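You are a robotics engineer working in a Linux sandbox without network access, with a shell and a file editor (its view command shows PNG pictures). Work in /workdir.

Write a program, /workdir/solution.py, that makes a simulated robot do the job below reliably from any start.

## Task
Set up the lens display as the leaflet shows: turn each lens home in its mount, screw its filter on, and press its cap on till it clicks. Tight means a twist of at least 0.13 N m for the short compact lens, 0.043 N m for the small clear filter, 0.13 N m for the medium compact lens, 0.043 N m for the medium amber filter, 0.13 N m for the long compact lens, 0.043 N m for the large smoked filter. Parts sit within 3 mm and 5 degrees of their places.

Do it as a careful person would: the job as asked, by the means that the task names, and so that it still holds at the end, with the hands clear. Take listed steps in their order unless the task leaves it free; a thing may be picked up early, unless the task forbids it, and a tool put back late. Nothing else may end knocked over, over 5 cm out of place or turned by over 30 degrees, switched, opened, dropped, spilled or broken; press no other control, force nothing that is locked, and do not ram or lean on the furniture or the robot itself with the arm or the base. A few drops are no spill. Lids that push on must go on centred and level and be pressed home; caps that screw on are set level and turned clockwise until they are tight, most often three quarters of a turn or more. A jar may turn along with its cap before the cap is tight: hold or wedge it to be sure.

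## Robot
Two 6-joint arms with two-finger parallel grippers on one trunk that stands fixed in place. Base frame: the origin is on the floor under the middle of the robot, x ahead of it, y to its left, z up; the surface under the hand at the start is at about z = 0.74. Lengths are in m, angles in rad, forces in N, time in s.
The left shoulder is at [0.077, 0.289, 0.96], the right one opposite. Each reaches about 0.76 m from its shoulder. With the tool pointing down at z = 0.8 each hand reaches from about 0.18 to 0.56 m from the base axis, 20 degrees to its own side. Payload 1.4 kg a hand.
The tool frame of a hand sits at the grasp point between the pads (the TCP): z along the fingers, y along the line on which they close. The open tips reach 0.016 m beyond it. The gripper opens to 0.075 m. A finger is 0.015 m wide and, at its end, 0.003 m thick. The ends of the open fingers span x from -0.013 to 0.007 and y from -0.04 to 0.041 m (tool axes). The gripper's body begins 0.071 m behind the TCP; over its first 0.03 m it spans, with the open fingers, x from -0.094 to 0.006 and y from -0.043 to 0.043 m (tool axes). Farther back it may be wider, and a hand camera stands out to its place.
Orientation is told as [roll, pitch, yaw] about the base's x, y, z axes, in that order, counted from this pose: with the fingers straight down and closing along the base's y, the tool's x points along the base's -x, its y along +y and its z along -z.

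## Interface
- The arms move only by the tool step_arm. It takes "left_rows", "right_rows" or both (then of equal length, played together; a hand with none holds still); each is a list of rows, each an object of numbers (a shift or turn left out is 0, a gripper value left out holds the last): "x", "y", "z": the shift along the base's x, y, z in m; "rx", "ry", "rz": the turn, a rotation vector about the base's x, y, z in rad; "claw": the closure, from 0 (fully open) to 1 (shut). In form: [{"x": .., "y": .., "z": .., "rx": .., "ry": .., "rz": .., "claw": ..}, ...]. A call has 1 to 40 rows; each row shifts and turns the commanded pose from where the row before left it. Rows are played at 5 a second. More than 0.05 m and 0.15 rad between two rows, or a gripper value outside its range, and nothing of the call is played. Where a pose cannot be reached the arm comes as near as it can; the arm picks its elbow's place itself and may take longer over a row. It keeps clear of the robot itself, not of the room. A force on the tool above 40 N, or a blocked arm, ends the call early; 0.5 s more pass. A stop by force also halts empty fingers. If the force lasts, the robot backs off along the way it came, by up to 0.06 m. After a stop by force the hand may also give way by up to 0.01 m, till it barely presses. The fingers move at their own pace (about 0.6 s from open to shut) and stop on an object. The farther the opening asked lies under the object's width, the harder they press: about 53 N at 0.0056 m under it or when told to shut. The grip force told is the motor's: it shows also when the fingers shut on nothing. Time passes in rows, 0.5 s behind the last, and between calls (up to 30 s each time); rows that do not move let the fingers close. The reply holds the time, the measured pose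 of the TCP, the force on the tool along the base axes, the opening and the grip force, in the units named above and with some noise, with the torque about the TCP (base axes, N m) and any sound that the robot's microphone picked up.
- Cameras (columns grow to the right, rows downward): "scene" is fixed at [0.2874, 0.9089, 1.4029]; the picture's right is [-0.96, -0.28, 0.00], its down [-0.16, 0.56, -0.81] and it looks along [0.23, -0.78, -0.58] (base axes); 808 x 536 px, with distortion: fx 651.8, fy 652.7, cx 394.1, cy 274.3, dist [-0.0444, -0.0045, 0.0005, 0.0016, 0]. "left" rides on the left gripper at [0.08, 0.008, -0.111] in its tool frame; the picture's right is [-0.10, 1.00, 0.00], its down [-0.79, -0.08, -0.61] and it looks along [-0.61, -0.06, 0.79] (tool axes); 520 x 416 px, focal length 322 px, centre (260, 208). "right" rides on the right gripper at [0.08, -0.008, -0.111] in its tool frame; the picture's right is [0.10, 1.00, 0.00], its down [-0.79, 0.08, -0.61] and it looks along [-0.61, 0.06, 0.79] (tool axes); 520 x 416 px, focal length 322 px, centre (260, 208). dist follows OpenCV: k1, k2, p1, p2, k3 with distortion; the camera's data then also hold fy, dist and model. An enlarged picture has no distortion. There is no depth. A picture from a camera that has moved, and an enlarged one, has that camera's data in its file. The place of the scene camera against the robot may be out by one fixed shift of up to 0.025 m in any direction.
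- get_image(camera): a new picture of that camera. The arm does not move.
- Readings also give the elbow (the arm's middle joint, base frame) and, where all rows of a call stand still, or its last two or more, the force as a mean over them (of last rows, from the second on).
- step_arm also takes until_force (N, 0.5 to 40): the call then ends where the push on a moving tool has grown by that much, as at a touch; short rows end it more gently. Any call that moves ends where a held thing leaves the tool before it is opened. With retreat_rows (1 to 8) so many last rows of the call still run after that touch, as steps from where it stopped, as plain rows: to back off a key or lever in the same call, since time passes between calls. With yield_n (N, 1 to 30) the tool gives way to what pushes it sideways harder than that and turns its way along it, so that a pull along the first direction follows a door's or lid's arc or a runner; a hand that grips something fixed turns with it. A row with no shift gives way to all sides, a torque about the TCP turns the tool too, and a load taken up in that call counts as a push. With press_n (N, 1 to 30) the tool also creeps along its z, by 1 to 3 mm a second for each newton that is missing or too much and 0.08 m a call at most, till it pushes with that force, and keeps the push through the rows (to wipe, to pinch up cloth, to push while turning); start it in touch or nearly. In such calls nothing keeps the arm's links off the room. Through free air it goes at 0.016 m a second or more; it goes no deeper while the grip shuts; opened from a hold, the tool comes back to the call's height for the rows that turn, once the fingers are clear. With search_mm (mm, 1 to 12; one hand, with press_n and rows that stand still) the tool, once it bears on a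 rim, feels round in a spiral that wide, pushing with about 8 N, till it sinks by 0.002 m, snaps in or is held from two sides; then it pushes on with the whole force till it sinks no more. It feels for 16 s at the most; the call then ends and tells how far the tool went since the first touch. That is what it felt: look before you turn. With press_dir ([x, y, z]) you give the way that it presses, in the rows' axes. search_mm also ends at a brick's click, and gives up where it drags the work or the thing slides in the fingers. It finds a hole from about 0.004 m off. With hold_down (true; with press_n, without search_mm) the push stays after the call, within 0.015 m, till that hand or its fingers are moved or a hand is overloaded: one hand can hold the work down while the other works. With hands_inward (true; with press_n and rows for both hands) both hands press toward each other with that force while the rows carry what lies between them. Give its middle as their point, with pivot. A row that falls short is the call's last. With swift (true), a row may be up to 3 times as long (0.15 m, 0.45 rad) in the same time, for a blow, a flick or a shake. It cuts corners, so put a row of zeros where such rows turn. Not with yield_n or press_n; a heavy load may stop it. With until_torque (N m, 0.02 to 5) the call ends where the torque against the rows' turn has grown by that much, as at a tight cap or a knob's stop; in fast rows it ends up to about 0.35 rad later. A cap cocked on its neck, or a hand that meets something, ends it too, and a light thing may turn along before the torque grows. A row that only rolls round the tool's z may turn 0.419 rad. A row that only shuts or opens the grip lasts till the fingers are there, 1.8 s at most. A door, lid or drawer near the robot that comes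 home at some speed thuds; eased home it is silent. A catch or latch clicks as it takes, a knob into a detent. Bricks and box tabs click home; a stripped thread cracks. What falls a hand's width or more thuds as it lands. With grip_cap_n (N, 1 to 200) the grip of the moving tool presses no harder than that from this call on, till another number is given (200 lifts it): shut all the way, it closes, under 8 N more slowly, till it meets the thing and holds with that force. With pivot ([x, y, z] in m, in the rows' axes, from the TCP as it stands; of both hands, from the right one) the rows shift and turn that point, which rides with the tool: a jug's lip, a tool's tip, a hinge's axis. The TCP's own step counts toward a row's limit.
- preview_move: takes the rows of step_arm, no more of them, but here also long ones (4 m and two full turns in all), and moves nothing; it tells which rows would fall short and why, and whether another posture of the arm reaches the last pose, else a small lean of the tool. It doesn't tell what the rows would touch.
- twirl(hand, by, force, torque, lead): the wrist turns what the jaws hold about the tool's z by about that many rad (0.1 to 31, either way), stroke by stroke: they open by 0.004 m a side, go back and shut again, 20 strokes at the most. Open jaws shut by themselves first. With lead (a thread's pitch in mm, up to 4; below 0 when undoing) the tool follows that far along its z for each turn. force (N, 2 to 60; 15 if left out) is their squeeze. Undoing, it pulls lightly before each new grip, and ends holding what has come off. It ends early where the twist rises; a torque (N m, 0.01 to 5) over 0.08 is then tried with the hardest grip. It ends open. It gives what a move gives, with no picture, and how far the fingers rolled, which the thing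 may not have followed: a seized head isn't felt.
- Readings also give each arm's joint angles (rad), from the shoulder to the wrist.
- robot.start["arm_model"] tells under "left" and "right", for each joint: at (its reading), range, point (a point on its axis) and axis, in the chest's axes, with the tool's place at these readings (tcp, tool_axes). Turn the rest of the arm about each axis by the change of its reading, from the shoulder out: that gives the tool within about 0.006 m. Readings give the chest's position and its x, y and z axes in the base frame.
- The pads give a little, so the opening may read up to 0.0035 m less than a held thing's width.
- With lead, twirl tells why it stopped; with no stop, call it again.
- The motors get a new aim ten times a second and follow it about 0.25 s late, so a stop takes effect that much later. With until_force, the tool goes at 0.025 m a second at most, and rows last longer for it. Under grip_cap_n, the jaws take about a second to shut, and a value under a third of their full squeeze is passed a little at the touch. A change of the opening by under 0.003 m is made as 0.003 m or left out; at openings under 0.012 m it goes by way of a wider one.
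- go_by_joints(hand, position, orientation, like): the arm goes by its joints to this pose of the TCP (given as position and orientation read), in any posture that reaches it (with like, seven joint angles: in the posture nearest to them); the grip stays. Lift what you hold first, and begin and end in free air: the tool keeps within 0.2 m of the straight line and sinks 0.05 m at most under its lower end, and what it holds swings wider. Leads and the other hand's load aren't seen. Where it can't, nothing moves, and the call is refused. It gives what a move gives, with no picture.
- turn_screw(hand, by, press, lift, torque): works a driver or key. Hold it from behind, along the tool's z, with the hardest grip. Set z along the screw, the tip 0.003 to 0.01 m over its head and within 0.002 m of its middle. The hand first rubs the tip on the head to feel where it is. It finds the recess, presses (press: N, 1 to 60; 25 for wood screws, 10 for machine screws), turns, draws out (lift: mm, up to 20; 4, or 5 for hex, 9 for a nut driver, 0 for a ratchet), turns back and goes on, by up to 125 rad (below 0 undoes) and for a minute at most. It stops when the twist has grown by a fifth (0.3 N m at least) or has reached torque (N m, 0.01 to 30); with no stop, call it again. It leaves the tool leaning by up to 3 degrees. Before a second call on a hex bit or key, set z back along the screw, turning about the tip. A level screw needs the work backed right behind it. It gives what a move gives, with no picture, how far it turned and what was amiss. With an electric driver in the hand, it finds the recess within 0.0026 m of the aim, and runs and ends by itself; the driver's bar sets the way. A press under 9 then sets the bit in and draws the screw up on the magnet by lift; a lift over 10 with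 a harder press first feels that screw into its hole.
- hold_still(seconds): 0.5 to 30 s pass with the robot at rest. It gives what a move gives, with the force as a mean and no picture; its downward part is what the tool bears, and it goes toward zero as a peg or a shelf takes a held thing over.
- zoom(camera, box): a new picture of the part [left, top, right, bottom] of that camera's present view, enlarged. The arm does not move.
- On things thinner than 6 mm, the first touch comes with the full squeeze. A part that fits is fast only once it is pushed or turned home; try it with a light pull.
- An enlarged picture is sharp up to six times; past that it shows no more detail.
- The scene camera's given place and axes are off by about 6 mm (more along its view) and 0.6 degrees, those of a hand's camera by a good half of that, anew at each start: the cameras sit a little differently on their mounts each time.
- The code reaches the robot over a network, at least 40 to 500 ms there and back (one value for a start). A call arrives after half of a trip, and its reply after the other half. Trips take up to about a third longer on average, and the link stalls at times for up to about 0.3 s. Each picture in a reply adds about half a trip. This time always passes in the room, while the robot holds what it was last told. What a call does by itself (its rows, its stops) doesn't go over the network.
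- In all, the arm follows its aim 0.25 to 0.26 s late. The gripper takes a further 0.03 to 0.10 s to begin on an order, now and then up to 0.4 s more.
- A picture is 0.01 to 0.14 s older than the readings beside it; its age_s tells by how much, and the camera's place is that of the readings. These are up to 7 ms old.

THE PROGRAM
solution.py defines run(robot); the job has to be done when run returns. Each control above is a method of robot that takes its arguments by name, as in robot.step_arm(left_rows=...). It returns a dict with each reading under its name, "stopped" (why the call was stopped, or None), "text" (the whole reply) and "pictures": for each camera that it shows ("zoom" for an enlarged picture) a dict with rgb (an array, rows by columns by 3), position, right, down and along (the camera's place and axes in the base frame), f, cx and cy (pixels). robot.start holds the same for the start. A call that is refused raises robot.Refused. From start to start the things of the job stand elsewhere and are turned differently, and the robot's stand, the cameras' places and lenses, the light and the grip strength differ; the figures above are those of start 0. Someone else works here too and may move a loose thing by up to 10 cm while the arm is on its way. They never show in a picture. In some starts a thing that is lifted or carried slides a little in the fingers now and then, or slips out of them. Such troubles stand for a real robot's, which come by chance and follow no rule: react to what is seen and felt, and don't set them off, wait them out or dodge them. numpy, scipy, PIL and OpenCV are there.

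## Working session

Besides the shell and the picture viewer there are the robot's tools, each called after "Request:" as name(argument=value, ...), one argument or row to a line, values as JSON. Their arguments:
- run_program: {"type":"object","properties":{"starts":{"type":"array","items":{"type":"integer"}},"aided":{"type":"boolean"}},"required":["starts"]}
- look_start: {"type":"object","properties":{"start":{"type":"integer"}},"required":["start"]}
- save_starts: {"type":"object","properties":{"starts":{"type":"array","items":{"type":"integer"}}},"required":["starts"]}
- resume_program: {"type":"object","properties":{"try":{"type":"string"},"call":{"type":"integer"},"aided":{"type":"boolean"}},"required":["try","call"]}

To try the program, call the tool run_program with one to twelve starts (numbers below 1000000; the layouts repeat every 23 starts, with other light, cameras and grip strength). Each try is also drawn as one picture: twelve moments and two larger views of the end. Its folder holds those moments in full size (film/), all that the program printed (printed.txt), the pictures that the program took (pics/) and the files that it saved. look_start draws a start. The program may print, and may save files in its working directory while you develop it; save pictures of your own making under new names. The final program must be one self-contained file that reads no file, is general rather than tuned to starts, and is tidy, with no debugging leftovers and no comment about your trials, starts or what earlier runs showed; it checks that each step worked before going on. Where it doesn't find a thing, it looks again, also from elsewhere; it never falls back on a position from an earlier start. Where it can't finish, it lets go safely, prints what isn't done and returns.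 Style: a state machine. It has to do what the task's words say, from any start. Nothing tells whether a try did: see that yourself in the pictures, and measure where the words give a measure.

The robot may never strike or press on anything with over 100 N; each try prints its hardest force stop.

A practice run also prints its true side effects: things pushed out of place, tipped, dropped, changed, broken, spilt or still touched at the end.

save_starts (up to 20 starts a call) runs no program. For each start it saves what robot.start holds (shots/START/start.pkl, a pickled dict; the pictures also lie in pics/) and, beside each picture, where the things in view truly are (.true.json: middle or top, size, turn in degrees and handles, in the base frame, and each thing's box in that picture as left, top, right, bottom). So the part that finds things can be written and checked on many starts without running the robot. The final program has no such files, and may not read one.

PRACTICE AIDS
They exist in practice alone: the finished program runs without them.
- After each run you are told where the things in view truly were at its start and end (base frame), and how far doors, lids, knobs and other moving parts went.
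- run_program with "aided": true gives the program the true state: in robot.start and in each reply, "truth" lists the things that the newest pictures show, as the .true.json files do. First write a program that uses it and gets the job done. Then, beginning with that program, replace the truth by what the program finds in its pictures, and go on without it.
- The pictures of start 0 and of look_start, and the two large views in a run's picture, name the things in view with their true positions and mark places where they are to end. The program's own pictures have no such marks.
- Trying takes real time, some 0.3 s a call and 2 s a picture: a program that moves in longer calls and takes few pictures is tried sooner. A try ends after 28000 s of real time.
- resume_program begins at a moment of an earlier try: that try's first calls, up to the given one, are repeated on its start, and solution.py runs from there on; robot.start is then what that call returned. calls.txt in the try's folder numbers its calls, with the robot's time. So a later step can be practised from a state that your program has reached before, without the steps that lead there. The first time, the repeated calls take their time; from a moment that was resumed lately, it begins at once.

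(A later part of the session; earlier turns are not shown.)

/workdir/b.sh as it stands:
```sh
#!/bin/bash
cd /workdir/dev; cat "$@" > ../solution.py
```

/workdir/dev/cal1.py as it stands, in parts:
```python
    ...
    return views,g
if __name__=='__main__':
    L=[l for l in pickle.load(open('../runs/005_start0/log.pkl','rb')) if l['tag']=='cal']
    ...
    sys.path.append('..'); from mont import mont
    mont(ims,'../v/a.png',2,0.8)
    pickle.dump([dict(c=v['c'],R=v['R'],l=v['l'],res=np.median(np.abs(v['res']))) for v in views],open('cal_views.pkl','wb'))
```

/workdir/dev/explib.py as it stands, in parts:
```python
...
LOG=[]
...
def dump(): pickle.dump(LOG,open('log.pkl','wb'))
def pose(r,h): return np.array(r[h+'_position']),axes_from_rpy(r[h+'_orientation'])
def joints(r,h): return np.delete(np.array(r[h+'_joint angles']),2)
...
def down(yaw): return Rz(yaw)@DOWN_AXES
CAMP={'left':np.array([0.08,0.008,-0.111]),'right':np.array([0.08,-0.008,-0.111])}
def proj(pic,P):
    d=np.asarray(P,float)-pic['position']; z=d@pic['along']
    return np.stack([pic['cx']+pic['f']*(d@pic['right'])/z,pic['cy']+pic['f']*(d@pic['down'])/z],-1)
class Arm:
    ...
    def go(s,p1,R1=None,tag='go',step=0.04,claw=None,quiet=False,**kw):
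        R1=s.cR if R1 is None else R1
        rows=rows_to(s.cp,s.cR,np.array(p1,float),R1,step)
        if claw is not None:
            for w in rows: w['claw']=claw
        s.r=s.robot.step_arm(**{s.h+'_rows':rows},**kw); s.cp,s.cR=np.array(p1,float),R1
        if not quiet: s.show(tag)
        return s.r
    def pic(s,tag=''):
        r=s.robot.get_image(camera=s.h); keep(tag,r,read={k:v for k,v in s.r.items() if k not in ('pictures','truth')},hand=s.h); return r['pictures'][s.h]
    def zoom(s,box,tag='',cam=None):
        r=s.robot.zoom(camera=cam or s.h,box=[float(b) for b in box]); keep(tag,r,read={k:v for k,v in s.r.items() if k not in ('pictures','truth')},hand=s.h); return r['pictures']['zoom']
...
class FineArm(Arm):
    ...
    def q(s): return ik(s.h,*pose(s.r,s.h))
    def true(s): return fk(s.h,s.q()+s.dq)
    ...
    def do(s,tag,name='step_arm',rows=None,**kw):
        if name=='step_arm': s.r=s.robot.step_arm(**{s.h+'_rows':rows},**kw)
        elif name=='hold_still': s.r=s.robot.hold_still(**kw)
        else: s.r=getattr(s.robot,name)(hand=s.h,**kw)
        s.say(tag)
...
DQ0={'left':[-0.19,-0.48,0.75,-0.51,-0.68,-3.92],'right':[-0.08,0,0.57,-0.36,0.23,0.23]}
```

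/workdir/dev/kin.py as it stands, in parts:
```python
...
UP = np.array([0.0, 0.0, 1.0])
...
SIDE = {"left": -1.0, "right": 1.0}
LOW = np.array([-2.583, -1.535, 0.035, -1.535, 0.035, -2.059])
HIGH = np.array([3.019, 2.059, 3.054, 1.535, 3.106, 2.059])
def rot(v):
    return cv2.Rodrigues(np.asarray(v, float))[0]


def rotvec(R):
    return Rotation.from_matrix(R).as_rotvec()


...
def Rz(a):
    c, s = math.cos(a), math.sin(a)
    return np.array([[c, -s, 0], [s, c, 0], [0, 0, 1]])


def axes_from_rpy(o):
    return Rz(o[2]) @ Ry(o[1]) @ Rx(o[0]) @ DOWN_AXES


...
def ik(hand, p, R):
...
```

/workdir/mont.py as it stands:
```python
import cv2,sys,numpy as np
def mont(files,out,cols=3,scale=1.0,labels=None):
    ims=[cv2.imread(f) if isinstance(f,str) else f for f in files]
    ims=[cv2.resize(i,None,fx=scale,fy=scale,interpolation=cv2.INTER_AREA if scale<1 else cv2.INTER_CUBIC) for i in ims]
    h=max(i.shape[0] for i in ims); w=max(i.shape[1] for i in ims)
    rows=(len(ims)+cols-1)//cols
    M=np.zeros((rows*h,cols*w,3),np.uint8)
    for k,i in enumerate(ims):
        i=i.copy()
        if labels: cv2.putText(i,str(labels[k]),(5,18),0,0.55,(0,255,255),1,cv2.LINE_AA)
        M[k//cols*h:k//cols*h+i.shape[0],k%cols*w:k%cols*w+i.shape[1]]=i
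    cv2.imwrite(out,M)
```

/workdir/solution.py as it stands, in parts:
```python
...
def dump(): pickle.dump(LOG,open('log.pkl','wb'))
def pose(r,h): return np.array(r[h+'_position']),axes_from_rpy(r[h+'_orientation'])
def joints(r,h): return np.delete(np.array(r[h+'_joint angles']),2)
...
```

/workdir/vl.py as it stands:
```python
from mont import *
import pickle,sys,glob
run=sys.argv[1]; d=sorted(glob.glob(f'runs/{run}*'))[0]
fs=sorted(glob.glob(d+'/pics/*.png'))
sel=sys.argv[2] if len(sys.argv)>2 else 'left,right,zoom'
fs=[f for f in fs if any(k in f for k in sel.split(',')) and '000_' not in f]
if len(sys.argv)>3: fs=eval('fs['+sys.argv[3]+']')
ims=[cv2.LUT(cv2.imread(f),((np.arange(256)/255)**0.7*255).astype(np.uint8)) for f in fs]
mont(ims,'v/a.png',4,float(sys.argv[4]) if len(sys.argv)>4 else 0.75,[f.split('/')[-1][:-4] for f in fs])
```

View /workdir/v/a.png

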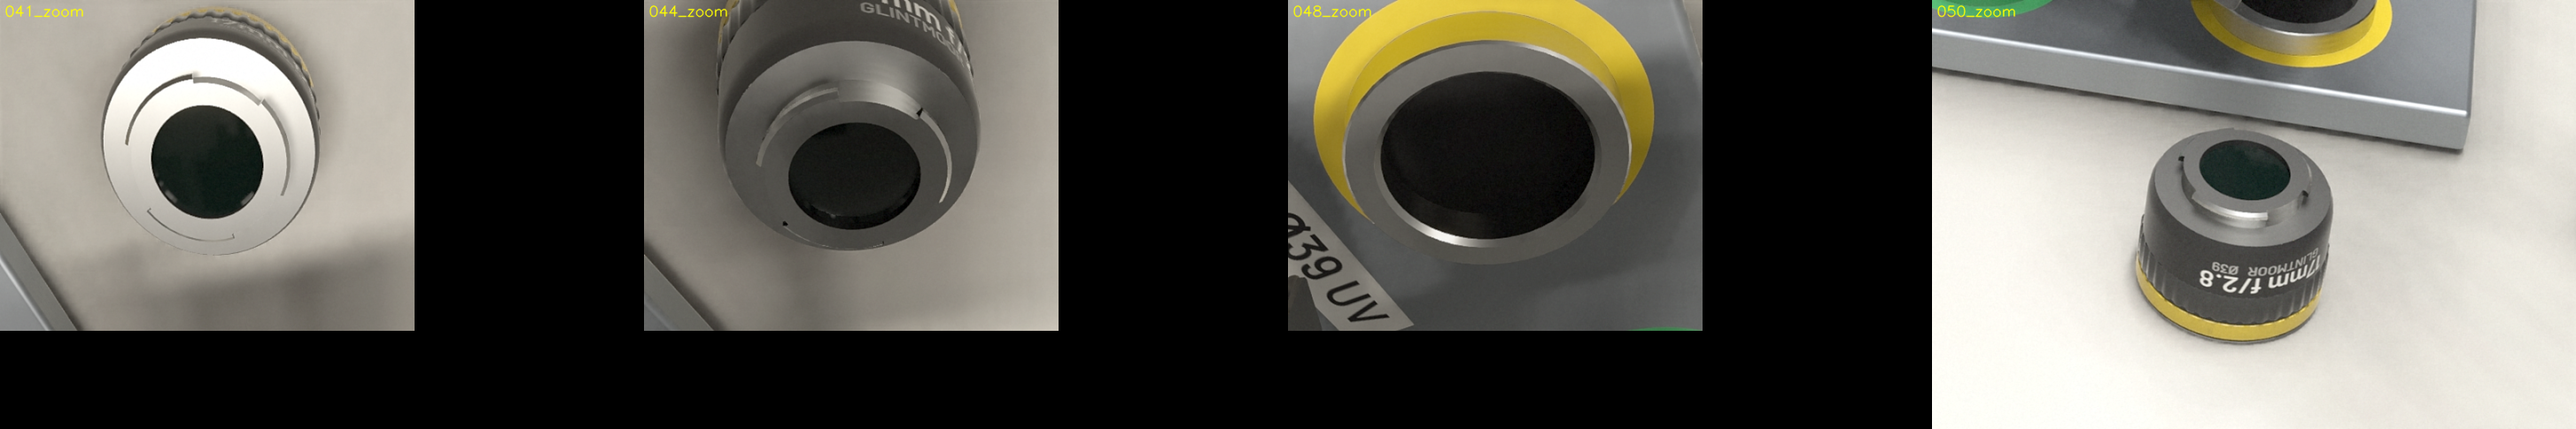

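```bash
cd /workdir/dev; cat > e7.py <<'E'
import io,contextlib
def run(robot):
    T={t['name']:t for t in robot.start['truth']}
    L=FineArm(robot,'left',DQ0['left']); Rr=FineArm(robot,'right',DQ0['right'])
    def quiet(f,*a,**k):
        with contextlib.redirect_stdout(io.StringIO()): f(*a,**k)
    def show(A,B,name,zg,RA,X,Rshow,half,off):
        c=np.array(T[name]['centre']); c[2]=zg
        quiet(A.to,c+[0,0,0.05],RA,2); quiet(A.to,c,RA,5); A.do('grip '+name,rows=[{'claw':1}],grip_cap_n=12)
        quiet(A.to,c+[0,0,0.07],RA); quiet(A.to,X,Rshow,2)
        p=B.pic(); t,R=B.true(); t0,R0=pose(B.r,B.h); a,Ra=A.true(); Q=t0+R0@R.T@(a+Ra[:,2]*off-t); u=proj(p,Q)
        B.zoom([u[0]-half*1.25,u[1]-half,u[0]+half*1.25,u[1]+half],tag=name); LOG[-1].update(holder=A.true(),viewer=B.true())
        quiet(A.to,c+[0,0,0.07],RA); quiet(A.to,c+[0,0,0.01],RA,2); quiet(A.to,c+[0,0,0.0005],RA,3); A.do('open',rows=[{'claw':0}]); quiet(A.to,c+[0,0,0.06],RA)
    quiet(L.to,[0.38,0.14,0.92],down(-1.57),2)
    for n in ('small clear filter','medium amber filter','large smoked filter','small pinch cap','medium pinch cap','large pinch cap'):
        show(Rr,L,n,0.775,down(0.3 if n!='medium pinch cap' else 0.9),[0.38,-0.01,0.87],rot([0.85,0,0])@down(1.57),48,0.015)
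    quiet(Rr.to,[0.38,-0.14,0.92],down(1.57),2)
    show(L,Rr,'short compact lens',0.785,down(-0.2),[0.38,0.02,0.88],rot([-0.85,0,0])@down(-1.57),55,0.025)
    dump()
E
/workdir/b.sh kin.py explib.py e7.py
```

```text
(no output)
```

Request:
run_program(
  starts=[0],
  aided=true,
)

```text
start 0: the program crashed; ended at 103 s after 77 calls; force stops 0; side effects: none; picture: runs/010_start0/film.png
truly, at the start (base frame, m): lens display rail middle [0.382, 0.076, 0.752], turned 2.0 degrees; short compact lens middle [0.513, 0.229, 0.76], turned 151.0 degrees; small clear filter middle [0.485, -0.248, 0.759], turned -85.0 degrees; small pinch cap middle [0.503, -0.138, 0.759], turned -80.0 degrees; medium compact lens middle [0.601, 0.127, 0.767], turned -83.0 degrees; medium amber filter middle [0.393, -0.117, 0.759], turned -65.0 degrees; medium pinch cap middle [0.549, -0.203, 0.759], turned -66.0 degrees; long compact lens middle [0.75, 0.514, 0.769], turned -56.0 degrees; large smoked filter middle [0.439, -0.182, 0.759], turned -45.0 degrees; large pinch cap middle [0.457, -0.072, 0.759], turned -52.0 degrees; filter board middle [0.471, -0.16, 0.747], turned -55.0 degrees; lens holder middle [0.535, 0.42, 0.747], turned -122.0 degrees
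truly, at the end (base frame, m): lens display rail middle [0.382, 0.076, 0.752], turned 2.0 degrees; short compact lens middle [0.513, 0.229, 0.76], turned 151.0 degrees; small clear filter middle [0.484, -0.248, 0.759], turned -85.0 degrees; small pinch cap middle [0.503, -0.137, 0.759], turned -80.0 degrees; medium compact lens middle [0.601, 0.127, 0.767], turned -83.0 degrees; medium amber filter middle [0.393, -0.116, 0.759], turned -65.0 degrees; medium pinch cap middle [0.549, -0.203, 0.759], turned -66.0 degrees; long compact lens middle [0.75, 0.514, 0.769], turned -56.0 degrees; large smoked filter middle [0.439, -0.182, 0.759], turned -45.0 degrees; large pinch cap middle [0.457, -0.072, 0.759], turned -52.0 degrees; filter board middle [0.471, -0.16, 0.747], turned -55.0 degrees; leaflet middle [0.816, 0.066, 0.873], turned -94.0 degrees; lens holder middle [0.535, 0.42, 0.747], turned -122.0 degrees
grip small clear filter t 11.4 p [ 0.4839 -0.2481  0.7725] rot [-0.2  0.3 17.6] F [-0.4, 0.5, 1.0] T [-0.02, 0.03, 0.0] gap 0.0409 9.8 None []
open t 27.0 p [ 0.4835 -0.2475  0.7741] rot [-0.2  0.1 17.4] F [-0.6, -0.4, 0.4] T [0.0, 0.01, 0.0] gap 0.075 0.0 None []
grip medium amber filter t 36.7 p [ 0.3932 -0.1167  0.7755] rot [ 0.2 -0.1 17.7] F [-0.2, 0.5, -0.3] T [0.01, 0.02, 0.01] gap 0.0475 12.4 None []
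open t 50.9 p [ 0.3927 -0.1169  0.7746] rot [-0.   0.2 17.2] F [-1.1, -0.3, 1.6] T [0.01, 0.01, -0.01] gap 0.0745 0.0 None []
grip large smoked filter t 61.6 p [ 0.437  -0.1826  0.7744] rot [-0.1  0.5 17.1] F [0.1, -0.2, -0.2] T [0.0, 0.02, 0.01] gap 0.0536 13.0 None []
open t 75.8 p [ 0.4372 -0.1812  0.7741] rot [-0.   0.4 17.3] F [1.0, 0.8, 0.3] T [-0.01, -0.03, -0.01] gap 0.0745 0.0 None []
grip small pinch cap t 87.5 p [ 0.5029 -0.137   0.7767] rot [ 0.  -0.5 17.3] F [1.7, 0.3, 0.0] T [0.0, 0.02, -0.04] gap 0.0405 11.1 None []
open t 102.2 p [ 0.5025 -0.1384  0.7762] rot [-0.1 -0.1 17.2] F [0.8, -0.5, 0.1] T [-0.01, -0.02, 0.03] gap 0.0745 0.1 None []
Traceback (most recent call last):
  File "solution.py", line 157, in run
    show(Rr,L,n,0.775,down(0.3 if n!='medium pinch cap' else 0.9),[0.38,-0.01,0.87],rot([0.85,0,0])@down(1.57),48,0.015)
    ~~~~^^^^^^^^^^^^^^^^^^^^^^^^^^^^^^^^^^^^^^^^^^^^^^^^^^^^^^^^^^^^^^^^^^^^^^^^^^^^^^^^^^^^^^^^^^^^^^^^^^^^^^^^^^^^^^^^
  File "solution.py", line 150, in show
    quiet(A.to,c+[0,0,0.05],RA,2); quiet(A.to,c,RA,5); A.do('grip '+name,rows=[{'claw':1}],grip_cap_n=12)
    ~~~~~^^^^^^^^^^^^^^^^^^^^^^^^
  File "solution.py", line 147, in quiet
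    with contextlib.redirect_stdout(io.StringIO()): f(*a,**k)
                                                    ~^^^^^^^^
  File "solution.py", line 121, in to
    p=np.array(p,float); qt=ik(s.h,p,R)-s.dq
                            ~~~~~~~~~~~^~~~~
TypeError: unsupported operand type(s) for -: 'NoneType' and 'float'
```

```bash
cd /workdir; python3 vl.py 010 zoom : 0.95; grep grip runs/010*/printed.txt | sed 's/ t .*gap/ gap/'
```

```text
grip small clear filter gap 0.0409 9.8 None []
grip medium amber filter gap 0.0475 12.4 None []
grip large smoked filter gap 0.0536 13.0 None []
grip small pinch cap gap 0.0405 11.1 None []
    quiet(A.to,c+[0,0,0.05],RA,2); quiet(A.to,c,RA,5); A.do('grip '+name,rows=[{'claw':1}],grip_cap_n=12)
```

View /workdir/v/a.png

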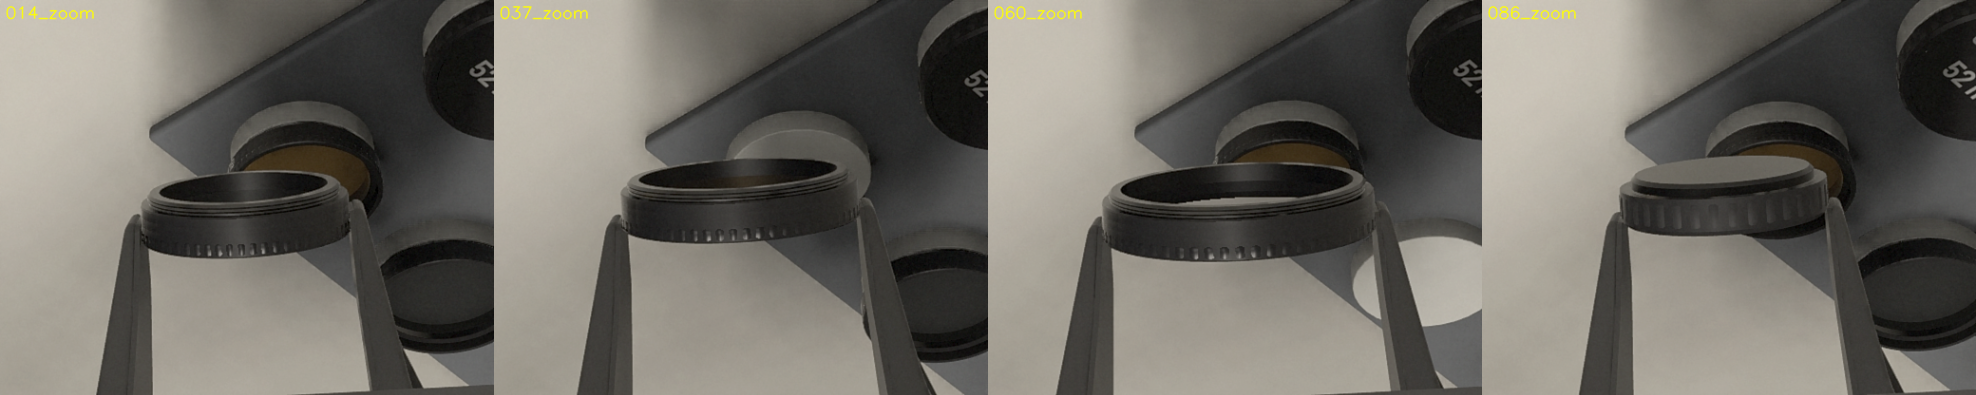

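```bash
cd /workdir/dev
cat > vis0.py <<'E'

TABLE = 0.74
RING = np.linspace(0, 2 * math.pi, 72, endpoint=False)
SPOKES = np.stack([np.cos(RING), np.sin(RING), 0 * RING], 1)


def unit(v):
    v = np.asarray(v, float)
    return v / np.maximum(np.linalg.norm(v, axis=-1, keepdims=True), 1e-12)


def nearest_rotation(M):
    u, _, v = np.linalg.svd(M)
    return u @ v


def frame_along(axis):
    """Axes whose z is the given direction, reached by the shortest turn from upright."""
    w = np.cross(UP, axis)
    s = np.linalg.norm(w)
    return rot((w / s if s > 1e-9 else np.array([1.0, 0, 0])) * math.atan2(s, axis[2]))


def angle_between(a, b):
    return math.atan2(np.linalg.norm(np.cross(a, b)), np.dot(a, b))


class Pose:
    """A place and a set of axes."""

    def __init__(self, p, R=None):
        self.p = np.array(p, float)
        self.R = np.eye(3) if R is None else np.array(R, float)

    def __matmul__(self, other):
        if isinstance(other, Pose):
            return Pose(self.p + self.R @ other.p, self.R @ other.R)
        return self.p + np.asarray(other, float) @ self.R.T

    def inverse(self):
        return Pose(-self.R.T @ self.p, self.R.T)

    def shifted(self, d):
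        return Pose(self.p + d, self.R)

    def turned(self, w, about=None):
        T = rot(w)
        about = self.p if about is None else about
        return Pose(about + T @ (self.p - about), T @ self.R)

    @property
    def axis(self):
        return self.R[:, 2]


class View:
    """A picture with its camera. `blind` marks the pixels that the hand's own fingers cover."""

    def __init__(self, picture, camera, white, blind=None):
        self.rgb = picture["rgb"]
        self.camera = camera
        self.f, self.centre = float(picture["f"]), np.array([picture["cx"], picture["cy"]], float)
        self.size = np.array(self.rgb.shape[1::-1])
        self.blind = blind
        image = cv2.GaussianBlur(self.rgb.astype(np.float32), (0, 0), 0.7) / np.asarray(white, np.float32)
        r, g, b = cv2.split(image)
        self.maps = {"light": (r + g + b) / 3,
                     "yellow": np.minimum(r, g) - b - 0.5 * np.abs(r - g),
                     "green": 1.5 * (g - np.maximum(r, b)),
                     "blue": b - 0.5 * (r + g),
                     "amber": np.minimum(r - g, g - b) * 2}

    def project(self, points):
        d = (np.asarray(points, float) - self.camera.p) @ self.camera.R
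        return self.centre + self.f * d[..., :2] / np.maximum(d[..., 2:], 1e-3)

    def rays(self, uv):
        d = (np.asarray(uv, float) - self.centre) / self.f
        return unit(np.concatenate([d, np.ones_like(d[..., :1])], -1) @ self.camera.R.T)

    def at_height(self, uv, z):
        d = self.rays(uv)
        return self.camera.p + d * ((np.asarray(z) - self.camera.p[2]) / np.minimum(d[..., 2], -1e-3))[..., None]

    def sample(self, image, uv):
        flat = (uv - 0.5).astype(np.float32).reshape(-1, 2)
        pad = -len(flat) % 512
        grid = np.concatenate([flat, np.zeros((pad, 2), np.float32)]).reshape(-1, 512, 2)
        if not len(grid):
            return np.zeros(uv.shape[:-1], np.float32)
        out = cv2.remap(image, grid, None, cv2.INTER_LINEAR, borderMode=cv2.BORDER_REPLICATE)
        return out.reshape(-1)[:len(flat)].reshape(uv.shape[:-1])

    def shows(self, uv):
        inside = ((uv > 2) & (uv < self.size - 2)).all(-1)
        return inside if self.blind is None else inside & (self.sample(self.blind, uv) < 0.5)

    def tint(self, colour):
        """How strongly each pixel has the colour, from 0 to 1."""
        key = "tint " + colour
        if key not in self.maps:
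            self.maps[key] = np.clip((self.maps[colour] / (self.maps["light"] + 0.08) - 0.15) / 0.3, 0, 1)
        return self.maps[key]


def white_of(rgb):
    """The colour of the bare table top, which fills the brighter half of a picture."""
    pixels = rgb[::4, ::4].reshape(-1, 3).astype(float)
    total = pixels.sum(1)
    low, high = np.percentile(total, [60, 90])
    return np.median(pixels[(total >= low) & (total <= high)], 0)


def meets(eye, points, pose, cylinders, beyond=False):
    """Which sight lines from the eye to the points pass through a stack of (radius, low, high) cylinders."""
    o = pose.R.T @ (eye - pose.p)
    d = (points - eye) @ pose.R
    a = np.maximum(d[:, 0] ** 2 + d[:, 1] ** 2, 1e-12)
    mid = -(d[:, 0] * o[0] + d[:, 1] * o[1]) / a
    miss = o[0] ** 2 + o[1] ** 2 - mid * mid * a
    dz = np.where(np.abs(d[:, 2]) < 1e-9, 1e-9, d[:, 2])
    hit = np.zeros(len(points), bool)
    for radius, low, high in cylinders:
        half = np.sqrt(np.maximum(radius * radius - miss, 0) / a)
        t0, t1 = (low - o[2]) / dz, (high - o[2]) / dz
        enter = np.maximum(mid - half, np.minimum(t0, t1))
        leave = np.minimum(mid + half, np.maximum(t0, t1))
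        hit |= (enter < leave) & (leave > 0) & (beyond | (enter < 0.995))
    return hit


def circle(radius, z, centre=(0, 0, 0)):
    """Points of a level circle, with tangents that have the outside on their right seen from above."""
    return SPOKES * radius + [0, 0, z] + centre, np.cross(UP, SPOKES)


def outline(cylinders, eye):
    """Points and tangents of the silhouette of a stack of cylinders, with the outward direction at each."""
    parts = []
    for radius, low, high in cylinders:
        for z, up in ((low, -1.0), (high, 1.0)):
            P, T = circle(radius, z)
            keep = (((eye - P) * SPOKES).sum(1) > 0) != (up * (eye[2] - z) > 0)
            parts.append((P[keep], T[keep], SPOKES[keep] + [0, 0, up]))
        reach = math.hypot(eye[0], eye[1])
        if reach > radius * 1.05:
            zs = np.arange(low + 0.001, high, 0.002)[:, None]
            for sign in (-1, 1):
                a = math.atan2(eye[1], eye[0]) + sign * math.acos(radius / reach)
                out = np.array([math.cos(a), math.sin(a), 0])
                parts.append((out * radius + zs * UP, np.tile(UP, (len(zs), 1)), np.tile(out, (len(zs), 1))))
    P, T, O = (np.concatenate(x) for x in zip(*parts))
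    side = unit(np.cross(T, P - eye))
    side *= np.sign((side * O).sum(1))[:, None]
    free = ~meets(eye, P + side * 0.0002, Pose([0, 0, 0]), cylinders, beyond=True)
    return P[free], T[free], side[free]


class Edges:
    """Model edge points in a body's frame: `rise` points to the side where the named map is higher."""

    def __init__(self, points, tangents, rise, channel, weight=1.0, on_dark=True):
        self.points, self.tangents, self.rise = points, tangents, rise
        self.channel, self.weight, self.on_dark = channel, weight, on_dark

    def where(self, keep):
        return Edges(self.points[keep], self.tangents[keep], self.rise[keep], self.channel, self.weight, self.on_dark)


def seek_edges(view, pose, edges, reach, others):
    """Looks for each model edge point across its direction, up to `reach` metres to either side."""
    P = pose @ edges.points
    uv = view.project(P)
    keep = view.shows(uv)
    for shape, place in others:
        if shape.cylinders:
            wider = [(r + 0.0008, low - 0.0008, high + 0.0008) for r, low, high in shape.cylinders]
            keep &= ~meets(view.camera.p, P, place, wider, beyond=not edges.on_dark)
    if not keep.any():
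        return None
    edges, P, uv = edges.where(keep), P[keep], uv[keep]
    along = unit(view.project(P + 1e-4 * edges.tangents @ pose.R.T) - uv)
    normal = np.stack([-along[:, 1], along[:, 0]], 1)
    normal *= np.where(((view.project(P + 1e-4 * edges.rise @ pose.R.T) - uv) * normal).sum(1) < 0, -1, 1)[:, None]
    scale = view.f / np.linalg.norm(P - view.camera.p, axis=1).mean()
    span = max(reach * scale, 1.5)
    step = max(0.5, span / 20)
    t = np.arange(-math.ceil(span / step) - 3, math.ceil(span / step) + 4) * step
    spread = np.array([-1, 0, 1]) * min(2.0, max(0.7, scale * 0.0004))
    X = uv[:, None, None] + t[None, :, None, None] * normal[:, None, None] + spread[:, None] * along[:, None, None]
    value = view.sample(view.maps[edges.channel], X).mean(2)
    light = view.sample(view.maps["light"], X[:, :, 1])[:, 2:-2]
    slope = value[:, 4:] - value[:, :-4]
    contrast = slope / (light + 0.06)
    peak = (slope[:, 1:-1] >= slope[:, :-2]) & (slope[:, 1:-1] > slope[:, 2:])
    strong = np.minimum(contrast[:, 1:-1], 0.5) * np.sqrt(np.clip(slope[:, 1:-1], 0, 0.25))
    score = np.where(peak & (contrast[:, 1:-1] > 0.07), strong, 0) * np.exp(-(t[3:-3] / span) ** 2)
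    k, i = score.argmax(1) + 1, np.arange(len(uv))
    a, b, c = slope[i, k - 1], slope[i, k], slope[i, k + 1]
    offset = t[k + 2] + step * np.clip(0.5 * (a - c) / np.minimum(a - 2 * b + c, -1e-6), -1, 1)
    weight = (score.max(1) > 0) * np.clip(contrast[i, k] / 0.25, 0, 1) * edges.weight
    return edges.points, uv + offset[:, None] * normal, normal, weight, np.full(len(uv), scale)


class Fit:
    """A fitted pose, with the share of the visible model edges that were found and their number."""

    def __init__(self, pose, share=0.0, count=0, shares=None, information=None):
        self.pose, self.share, self.count = pose, share, count
        self.shares, self.information = shares or {}, information


def fit_pose(views, shape, pose, reaches, spread=(0.01, 0.01, 0.01, 0.2, 0.2, 0.2), others=(), prior=None):
    """Moves the shape until its edges lie on those in the views; `spread` is how far it may stray from the prior."""
    prior = pose if prior is None else prior
    stiffness = np.diag(1 / np.asarray(spread, float) ** 2)
    for reach in reaches:
        found = []
        for view in views:
            for edges in shape.edges(pose.inverse() @ view.camera.p):
                hits = seek_edges(view, pose, edges, reach, others)
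                if hits is not None:
                    found.append((view, edges.channel, hits))
        if not found:
            return Fit(pose)
        for _ in range(4):
            H, g, errors = np.zeros((6, 6)), np.zeros(6), []
            for view, channel, (points, uv, normal, weight, scale) in found:
                P = pose @ points
                d = (P - view.camera.p) @ view.camera.R
                error = ((uv - view.project(P)) * normal).sum(1)
                push = np.concatenate([normal, -(normal * d[:, :2]).sum(1, keepdims=True) / d[:, 2:]], 1)
                push = (push * view.f / d[:, 2:]) @ view.camera.R.T
                J = np.concatenate([push, np.cross(P - pose.p, push)], 1)
                width = np.maximum(0.3 * reach * scale, 0.5)
                w = weight / (1 + (error / width) ** 2) ** 2 / (0.8 ** 2 + (0.0003 * scale) ** 2)
                H += (J * w[:, None]).T @ J
                g += J.T @ (w * error)
                errors.append((channel, (weight > 0) & (np.abs(error) < np.maximum(0.0004 * scale, 0.8))))
            back = np.concatenate([prior.p - pose.p, rotvec(prior.R @ pose.R.T)])
            move = np.linalg.solve(H + stiffness, g + stiffness @ back)
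            pose = pose.turned(move[3:]).shifted(move[:3])
    good = np.concatenate([e for _, e in errors])
    shares = {c: np.concatenate([e for name, e in errors if name == c]).mean() for c, _ in errors}
    return Fit(pose, good.mean(), int(good.sum()), shares, H)
E
cat > dbg.py <<'E'
import sys,pickle,glob,json
sys.path.append('/workdir')
from mont import mont
np.set_printoptions(precision=4,suppress=True,linewidth=200)
def camof(p): return Pose(p['position'],nearest_rotation(np.stack([p['right'],p['down'],p['along']],1)))
def loadpic(f):
    d=json.load(open(f[:-4]+'.json')); d={k:(np.array(v) if isinstance(v,list) else v) for k,v in d.items()}; d['rgb']=cv2.imread(f)[...,::-1].copy(); return d
def draw(view,items,z=1.0,gamma=0.6,im=None):
    if im is None:
        im=cv2.LUT(view.rgb[...,::-1].copy(),((np.arange(256)/255)**gamma*255).astype(np.uint8)); im=cv2.resize(im,None,fx=z,fy=z,interpolation=cv2.INTER_CUBIC)
    for shape,pose in items:
        for e in shape.edges(pose.inverse()@view.camera.p):
            if not len(e.points): continue
            uv=view.project(pose@e.points); ok=view.shows(uv)
            for u in uv[ok]: cv2.circle(im,tuple(int(x) for x in (u*z-0.5)*16),14,(0,0,255) if e.channel=='light' else (255,0,255),-1,cv2.LINE_AA,4)
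    return im
E
cat > t1.py <<'E'
exec(open('kin.py').read()+open('vis0.py').read()+open('dbg.py').read())
class Lens:
    def __init__(s,colour,R,H,g=None):
        s.colour=colour; s.R=R; s.H=H
        s.g=dict(ft=0.001,b0=0.0025,b1=0.007,kr=0.0003,k1=0.018,br=0.0012,bot=0.007,ch=0.002); s.g.update(g or {})
    @property
    def cylinders(s):
        g=s.g;R=s.R
        return [(R-g['ft'],-g['b0'],0),(R,-g['b1'],-g['b0']),(R-g['kr'],-g['k1'],-g['b1']),(R-g['br'],-s.H+g['bot'],-g['k1']),(0.017,-s.H,-s.H+0.005)]
    def edges(s,eye):
        out=[Edges(*outline(s.cylinders[:4],eye),'light',on_dark=False)]
        for z,up in ((-s.g['b0'],-1),(-s.g['b1'],1)):
            P,T=circle(s.R,z); keep=(unit(eye-P)*SPOKES).sum(1)>0.08
            out.append(Edges(P,T,np.tile(UP*up,(len(P),1)),s.colour).where(keep))
        return out
if __name__=='__main__':
    d='../runs/003_start0/pics/'; ims=[]
    W=lambda f:white_of(loadpic(f)['rgb'])
    def manual(f,wf,shape,uv,z,axis):
        p=loadpic(f); v=View(p,camof(p),W(wf)); pose=Pose(v.at_height(np.array(uv),z),frame_along(unit(axis)))
        r=fit_pose([v],shape,pose,(0.006,0.004,0.002,0.001,0.001,0.0007),spread=(.02,.02,.02,.3,.3,.3)); print(r.pose.p,r.pose.axis,r.share,r.shares)
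        u=v.project(r.pose@[0,0,-shape.H/2]); im=draw(v,[(shape,r.pose)],1.0); 
        h=int(v.f*shape.R*1.7/np.linalg.norm(r.pose.p-v.camera.p)); im=draw(v,[(shape,r.pose)],320/h); u=u*320/h
        ims.append(cv2.getRectSubPix(im,(600,640),(float(u[0]),float(u[1]))))
    S,M,L=Lens('yellow',.025,.04),Lens('green',.027,.054,dict(k1=.025)),Lens('blue',.029,.078,dict(k1=.04))
    manual(d+'007_zoom.png',d+'000_scene.png',S,(453,370),.78,UP)
    manual(d+'007_zoom.png',d+'000_scene.png',M,(292,87),.794,UP)
    manual(d+'008_zoom.png',d+'000_scene.png',L,(392,385),.769,(-0.5,0.85,0))
    mont(ims,'../v/a.png',3)
E
python3 t1.py
```

```text
[0.532  0.2392 0.789 ] [ 0.0084 -0.015   0.9999] 0.5944444444444444 {'light': np.float64(0.6810344827586207), 'yellow': np.float64(0.4375)}
[0.6228 0.1317 0.7992] [ 0.011  -0.0202  0.9997] 0.5743589743589743 {'light': np.float64(0.6434108527131783), 'green': np.float64(0.4393939393939394)}
[0.7537 0.5523 0.7655] [-0.5631  0.8257 -0.0345] 0.4158878504672897 {'light': np.float64(0.38), 'blue': np.float64(0.5)}
```

View /workdir/v/a.png

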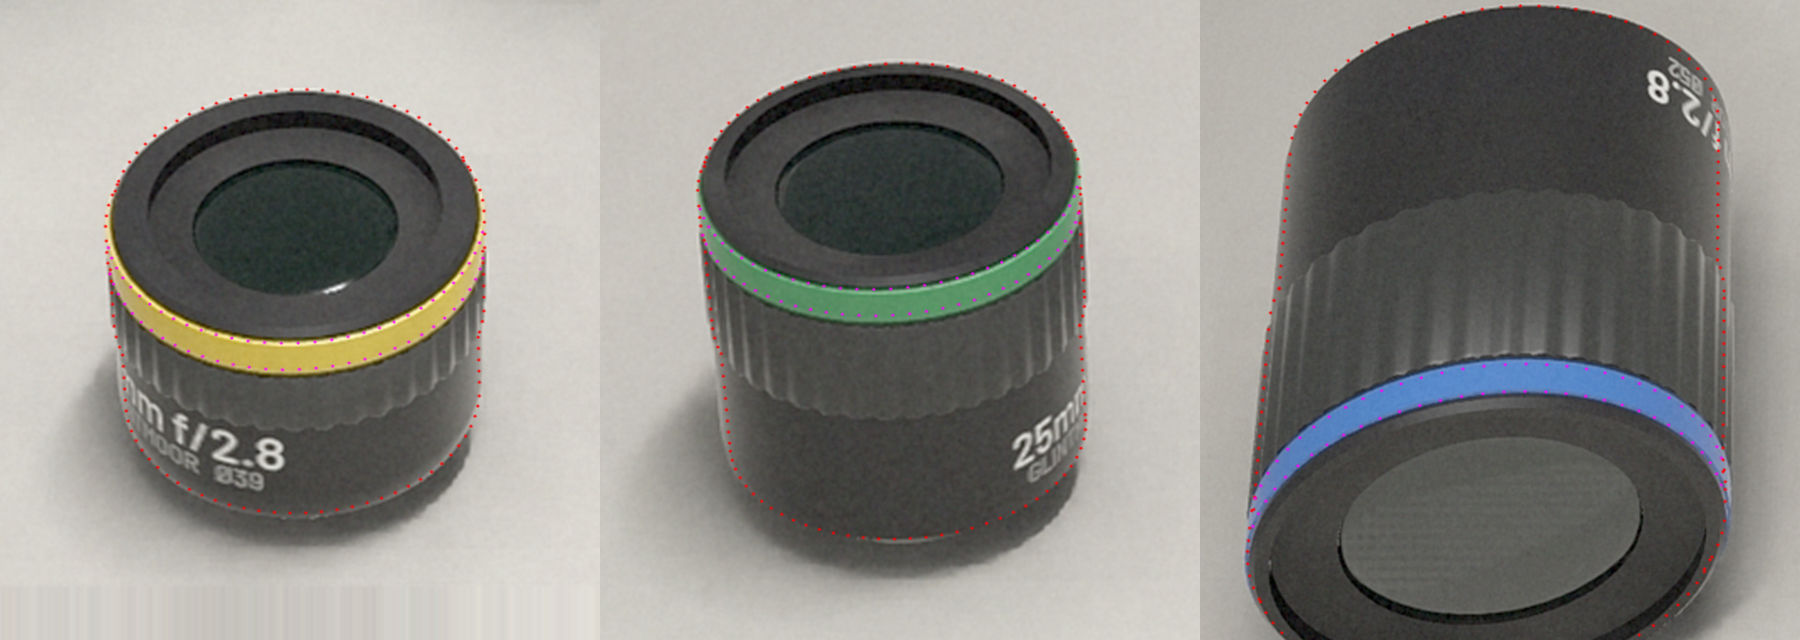

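```bash
cd /workdir/dev; cat > e8.py <<'E'
def run(robot):
    rng=np.random.default_rng(1)
    T={t['name']:t for t in robot.start['truth']}
    L=Arm(robot,'left'); Rr=Arm(robot,'right')
    Rr.go([0.25,-0.45,0.96],down(0),quiet=True)
    def orbit(A,name,N,half,dmin):
        c=np.array(T[name]['centre']); n=0; base=np.array([0.06,-0.3*SIDE[A.h],0]); A.pic('white')
        for it in range(20000):
            if n>=N: break
            a=math.atan2(*(c-base)[1::-1]); R=Rz(a)@rot([rng.normal()*0.3,rng.normal()*0.35-0.1,0])@down(rng.uniform(-1.9,1.9))
            look=R@np.array([-0.61+0.22,0,0.79+0.17]); look/=np.linalg.norm(look); dist=rng.uniform(dmin,dmin+0.06)
            p=c-look*dist-R@CAMP[A.h]; q=ik(A.h,p,R)
            if q is None or (q<LOW+0.1).any() or (q>HIGH-0.1).any() or q[2]<0.5 or p[2]<0.835 or p[0]<0.24 or (p+R@[-0.094,0,-0.071])[2]<0.84 or (p+R@CAMP[A.h])[2]<0.84: continue
            if abs(q[5]-joints(A.r,A.h)[5])>1.8: continue
            A.go(p,R,quiet=True); n+=1
            t,Rt=pose(A.r,A.h); d=(c-t-Rt@CAMP[A.h])@Rt; sg=-SIDE[A.h]
            ax=np.array([[-0.1*sg,1,0],[-0.787,-0.077*sg,-0.612],[-0.609,-0.06*sg,0.791]]); e=ax@d; u=[260+322*e[0]/e[2],208+322*e[1]/e[2]]; hh=322*half/e[2]
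            A.zoom([max(0,u[0]-hh*1.25),max(0,u[1]-hh),u[0]+hh*1.25,u[1]+hh],tag=name); LOG[-1]['thing']=T[name]
    for n in T:
        if 'compact' in n and np.hypot(T[n]['centre'][0]-0.06,T[n]['centre'][1]-0.3)<0.55: orbit(L,n,10,0.058,0.19)
    L.go([0.25,0.45,0.96],down(0),quiet=True)
    for n in T:
        if 'cap' in n or ('filter' in n and 'board' not in n): orbit(Rr,n,4,0.042,0.19)
    dump()
E
/workdir/b.sh kin.py explib.py e8.py
```

```text
(no output)
```

Request:
run_program(
  starts=[13,11],
  aided=true,
)

```text
start 13: the program ran to its end; ended at 177 s after 119 calls; force stops 0; side effects: none; picture: runs/011_start13/film.png
truly, at the start (base frame, m): lens display rail middle [0.472, 0.122, 0.752], turned -91.0 degrees; short compact lens middle [0.577, 0.164, 0.76], turned 10.0 degrees; small clear filter middle [0.458, -0.322, 0.759], turned -101.0 degrees; small pinch cap middle [0.505, -0.22, 0.759], turned -96.0 degrees; medium compact lens middle [0.338, 0.274, 0.767], turned 145.0 degrees; medium amber filter middle [0.405, -0.171, 0.759], turned -81.0 degrees; medium pinch cap middle [0.531, -0.296, 0.759], turned -82.0 degrees; long compact lens middle [0.381, 0.481, 0.769], turned 132.0 degrees; large smoked filter middle [0.431, -0.246, 0.759], turned -61.0 degrees; large pinch cap middle [0.478, -0.145, 0.759], turned -68.0 degrees; lens holder middle [0.455, 0.417, 0.747], turned -121.0 degrees; filter board middle [0.468, -0.233, 0.747], turned -71.0 degrees
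truly, at the end (base frame, m): lens display rail middle [0.472, 0.122, 0.752], turned -91.0 degrees; short compact lens middle [0.577, 0.164, 0.76], turned 10.0 degrees; small clear filter middle [0.458, -0.322, 0.759], turned -101.0 degrees; small pinch cap middle [0.505, -0.22, 0.759], turned -96.0 degrees; medium compact lens middle [0.338, 0.274, 0.767], turned 145.0 degrees; medium amber filter middle [0.405, -0.171, 0.759], turned -81.0 degrees; medium pinch cap middle [0.531, -0.296, 0.759], turned -82.0 degrees; long compact lens middle [0.381, 0.481, 0.769], turned 132.0 degrees; large smoked filter middle [0.431, -0.246, 0.759], turned -61.0 degrees; large pinch cap middle [0.478, -0.145, 0.759], turned -68.0 degrees; filter board middle [0.468, -0.233, 0.747], turned -71.0 degrees; lens holder middle [0.455, 0.417, 0.747], turned -121.0 degrees; leaflet middle [0.742, 0.052, 0.873], turned -91.0 degrees

start 11: the program ran to its end; ended at 98 s after 77 calls; force stops 0; side effects: none; picture: runs/011_start11/film.png
truly, at the start (base frame, m): lens display rail middle [0.416, 0.201, 0.752], turned 139.0 degrees; short compact lens middle [0.323, 0.383, 0.76], turned -24.0 degrees; small clear filter middle [0.448, -0.235, 0.759], turned -87.0 degrees; small pinch cap middle [0.47, -0.126, 0.759], turned -82.0 degrees; medium compact lens middle [0.635, 0.068, 0.767], turned 100.0 degrees; medium amber filter middle [0.361, -0.101, 0.759], turned -67.0 degrees; medium pinch cap middle [0.514, -0.193, 0.759], turned -68.0 degrees; long compact lens middle [0.607, 0.434, 0.769], turned -171.0 degrees; large smoked filter middle [0.405, -0.168, 0.759], turned -47.0 degrees; large pinch cap middle [0.426, -0.059, 0.759], turned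 -54.0 degrees; filter board middle [0.437, -0.147, 0.747], turned -57.0 degrees; lens holder middle [0.535, 0.47, 0.747], turned -122.0 degrees
truly, at the end (base frame, m): lens display rail middle [0.416, 0.201, 0.752], turned 139.0 degrees; short compact lens middle [0.323, 0.383, 0.76], turned -24.0 degrees; small clear filter middle [0.448, -0.235, 0.759], turned -87.0 degrees; small pinch cap middle [0.47, -0.126, 0.759], turned -82.0 degrees; medium compact lens middle [0.635, 0.068, 0.767], turned 100.0 degrees; medium amber filter middle [0.361, -0.101, 0.759], turned -67.0 degrees; medium pinch cap middle [0.514, -0.193, 0.759], turned -68.0 degrees; long compact lens middle [0.607, 0.434, 0.769], turned -171.0 degrees; large smoked filter middle [0.405, -0.168, 0.759], turned -47.0 degrees; large pinch cap middle [0.426, -0.059, 0.759], turned -54.0 degrees; filter board middle [0.437, -0.147, 0.747], turned -57.0 degrees; lens holder middle [0.535, 0.47, 0.747], turned -122.0 degrees
```

```bash
cd /workdir; python3 vl.py 011_start13 zoom ::3 0.75
```

```text
(no output)
```

View /workdir/v/a.png

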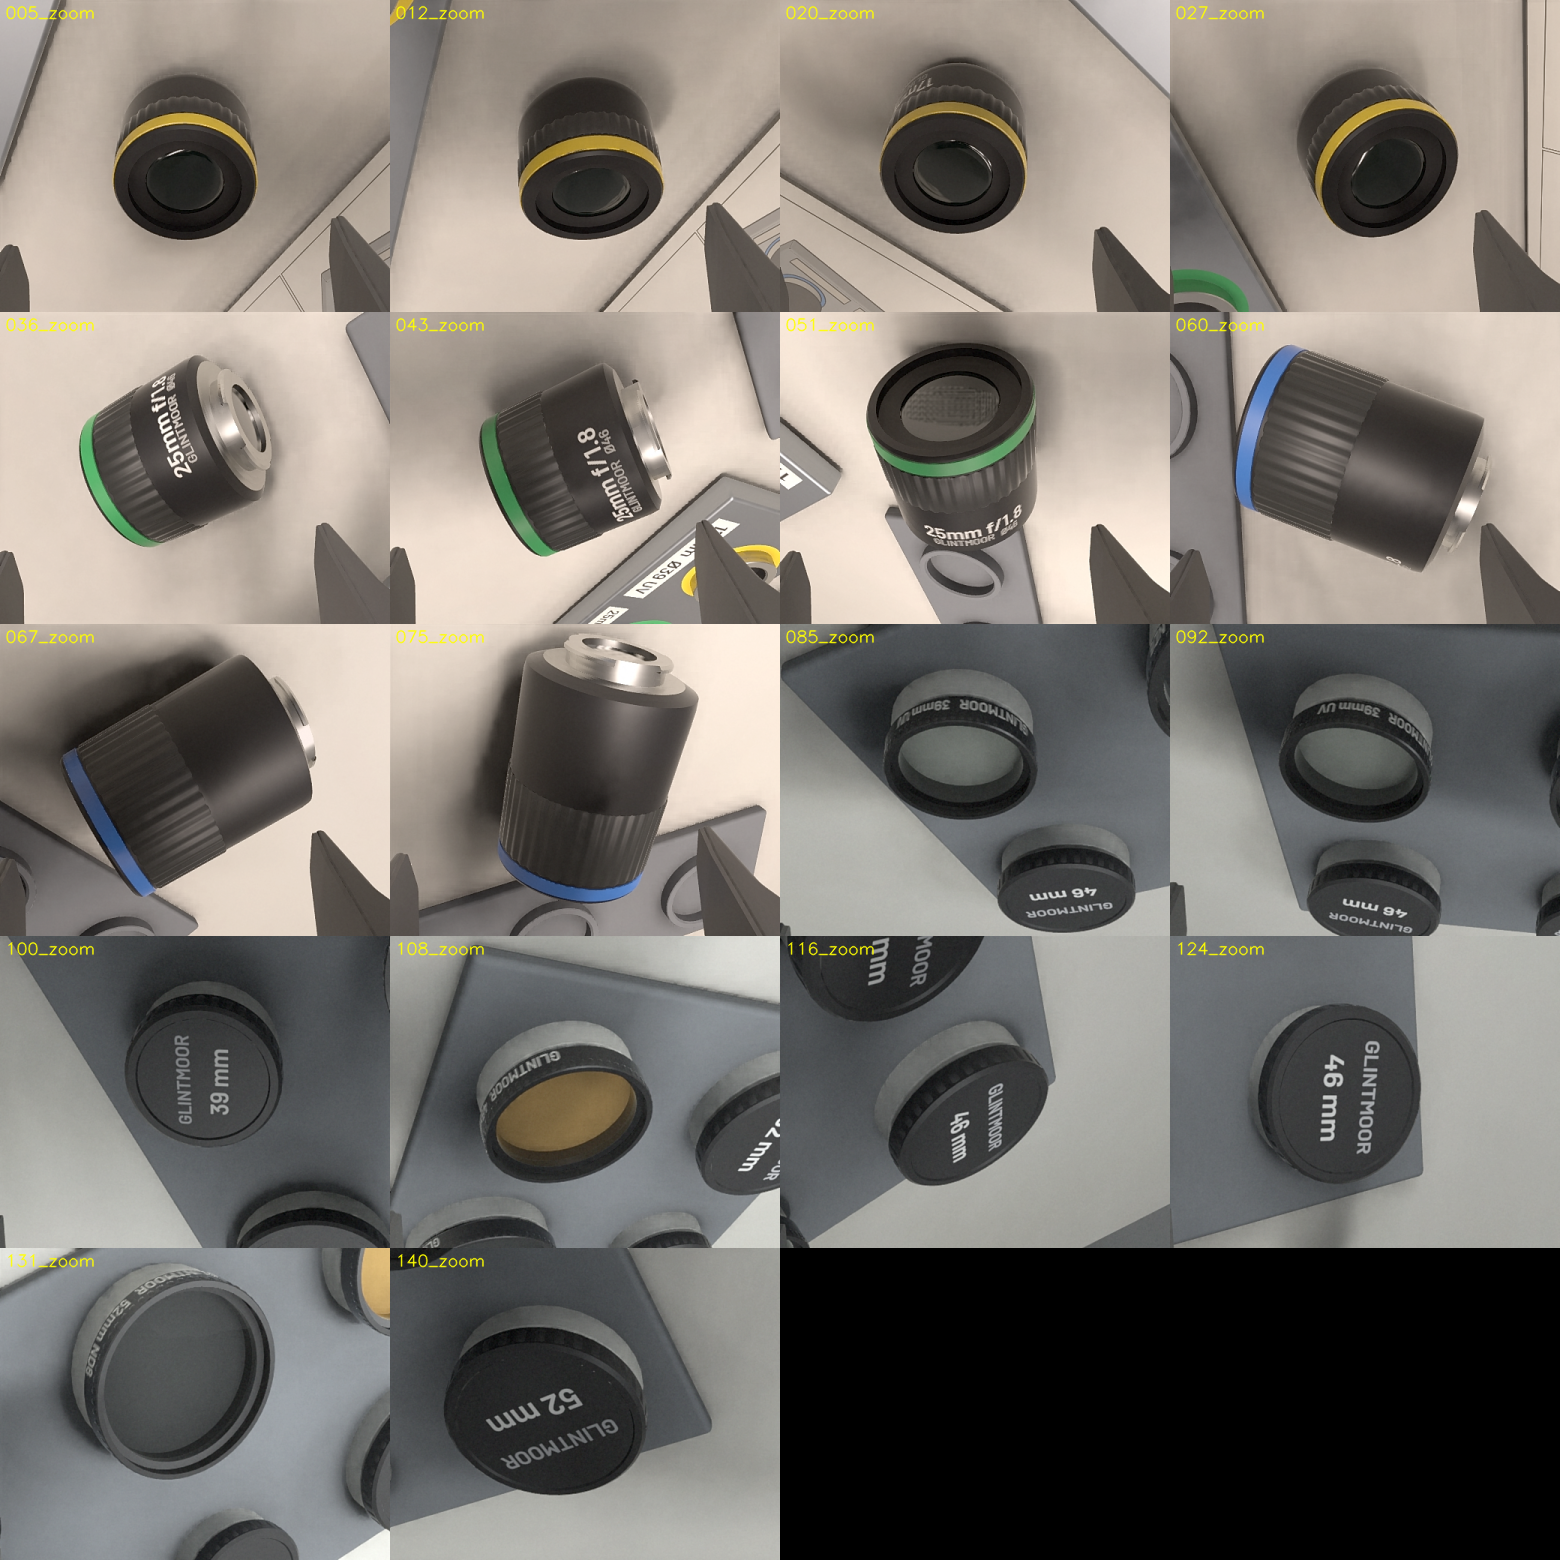

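```bash
cd /workdir/dev; cat > t2.py <<'E'
exec(open('kin.py').read()+open('vis0.py').read()+open('dbg.py').read())
from scipy.ndimage import map_coordinates
out={}
for h in ('left','right'):
    M=[];ims=[]
    for s in range(40):
        d=pickle.load(open(f'../shots/{s}/start.pkl','rb')); p=d['pictures'][h]
        T=Pose(d[h+'_position'],axes_from_rpy(d[h+'_orientation'])); m=T.inverse()@camof(p); M.append(m)
        ims.append(p['rgb'].mean(2)/white_of(p['rgb']).mean())
    mp=np.mean([m.p for m in M],0); mR=nearest_rotation(np.mean([m.R for m in M],0))
    print(h,mp,np.std([m.p for m in M],0),mR.T.tolist(),np.degrees(np.std([rotvec(m.R@mR.T) for m in M],0)))
    out[h]=np.median(np.clip(ims,0,1),0); out[h+'sd']=np.std(np.clip(ims,0,0.6),0)
cv2.imwrite('../v/a.png',np.hstack([cv2.resize((out[h]**0.6*255).astype(np.uint8),None,fx=1.7,fy=1.7,interpolation=cv2.INTER_CUBIC)[200:] for h in ('left','right')]))
E
python3 t2.py
```

```text
left [ 0.0803  0.0082 -0.1105] [0.0011 0.0011 0.0003] [[-0.09749223023282769, 0.9952362793224182, -0.000115605788686948], [-0.7869261175882796, -0.07715751342564726, -0.6122042172179222], [-0.6092967671846515, -0.059594181280055475, 0.7906996794332807]] [0.0561 0.0694 0.0584]
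right [ 0.0804 -0.0077 -0.1114] [0.0006 0.0007 0.0002] [[0.09719478440985341, 0.9952653755706303, 7.793442671450519e-05], [-0.7868787259604086, 0.07689228334177454, -0.6122984953381916], [-0.6094054844801174, 0.059450895306471366, 0.7906266796237098]] [0.0557 0.067  0.0628]
```

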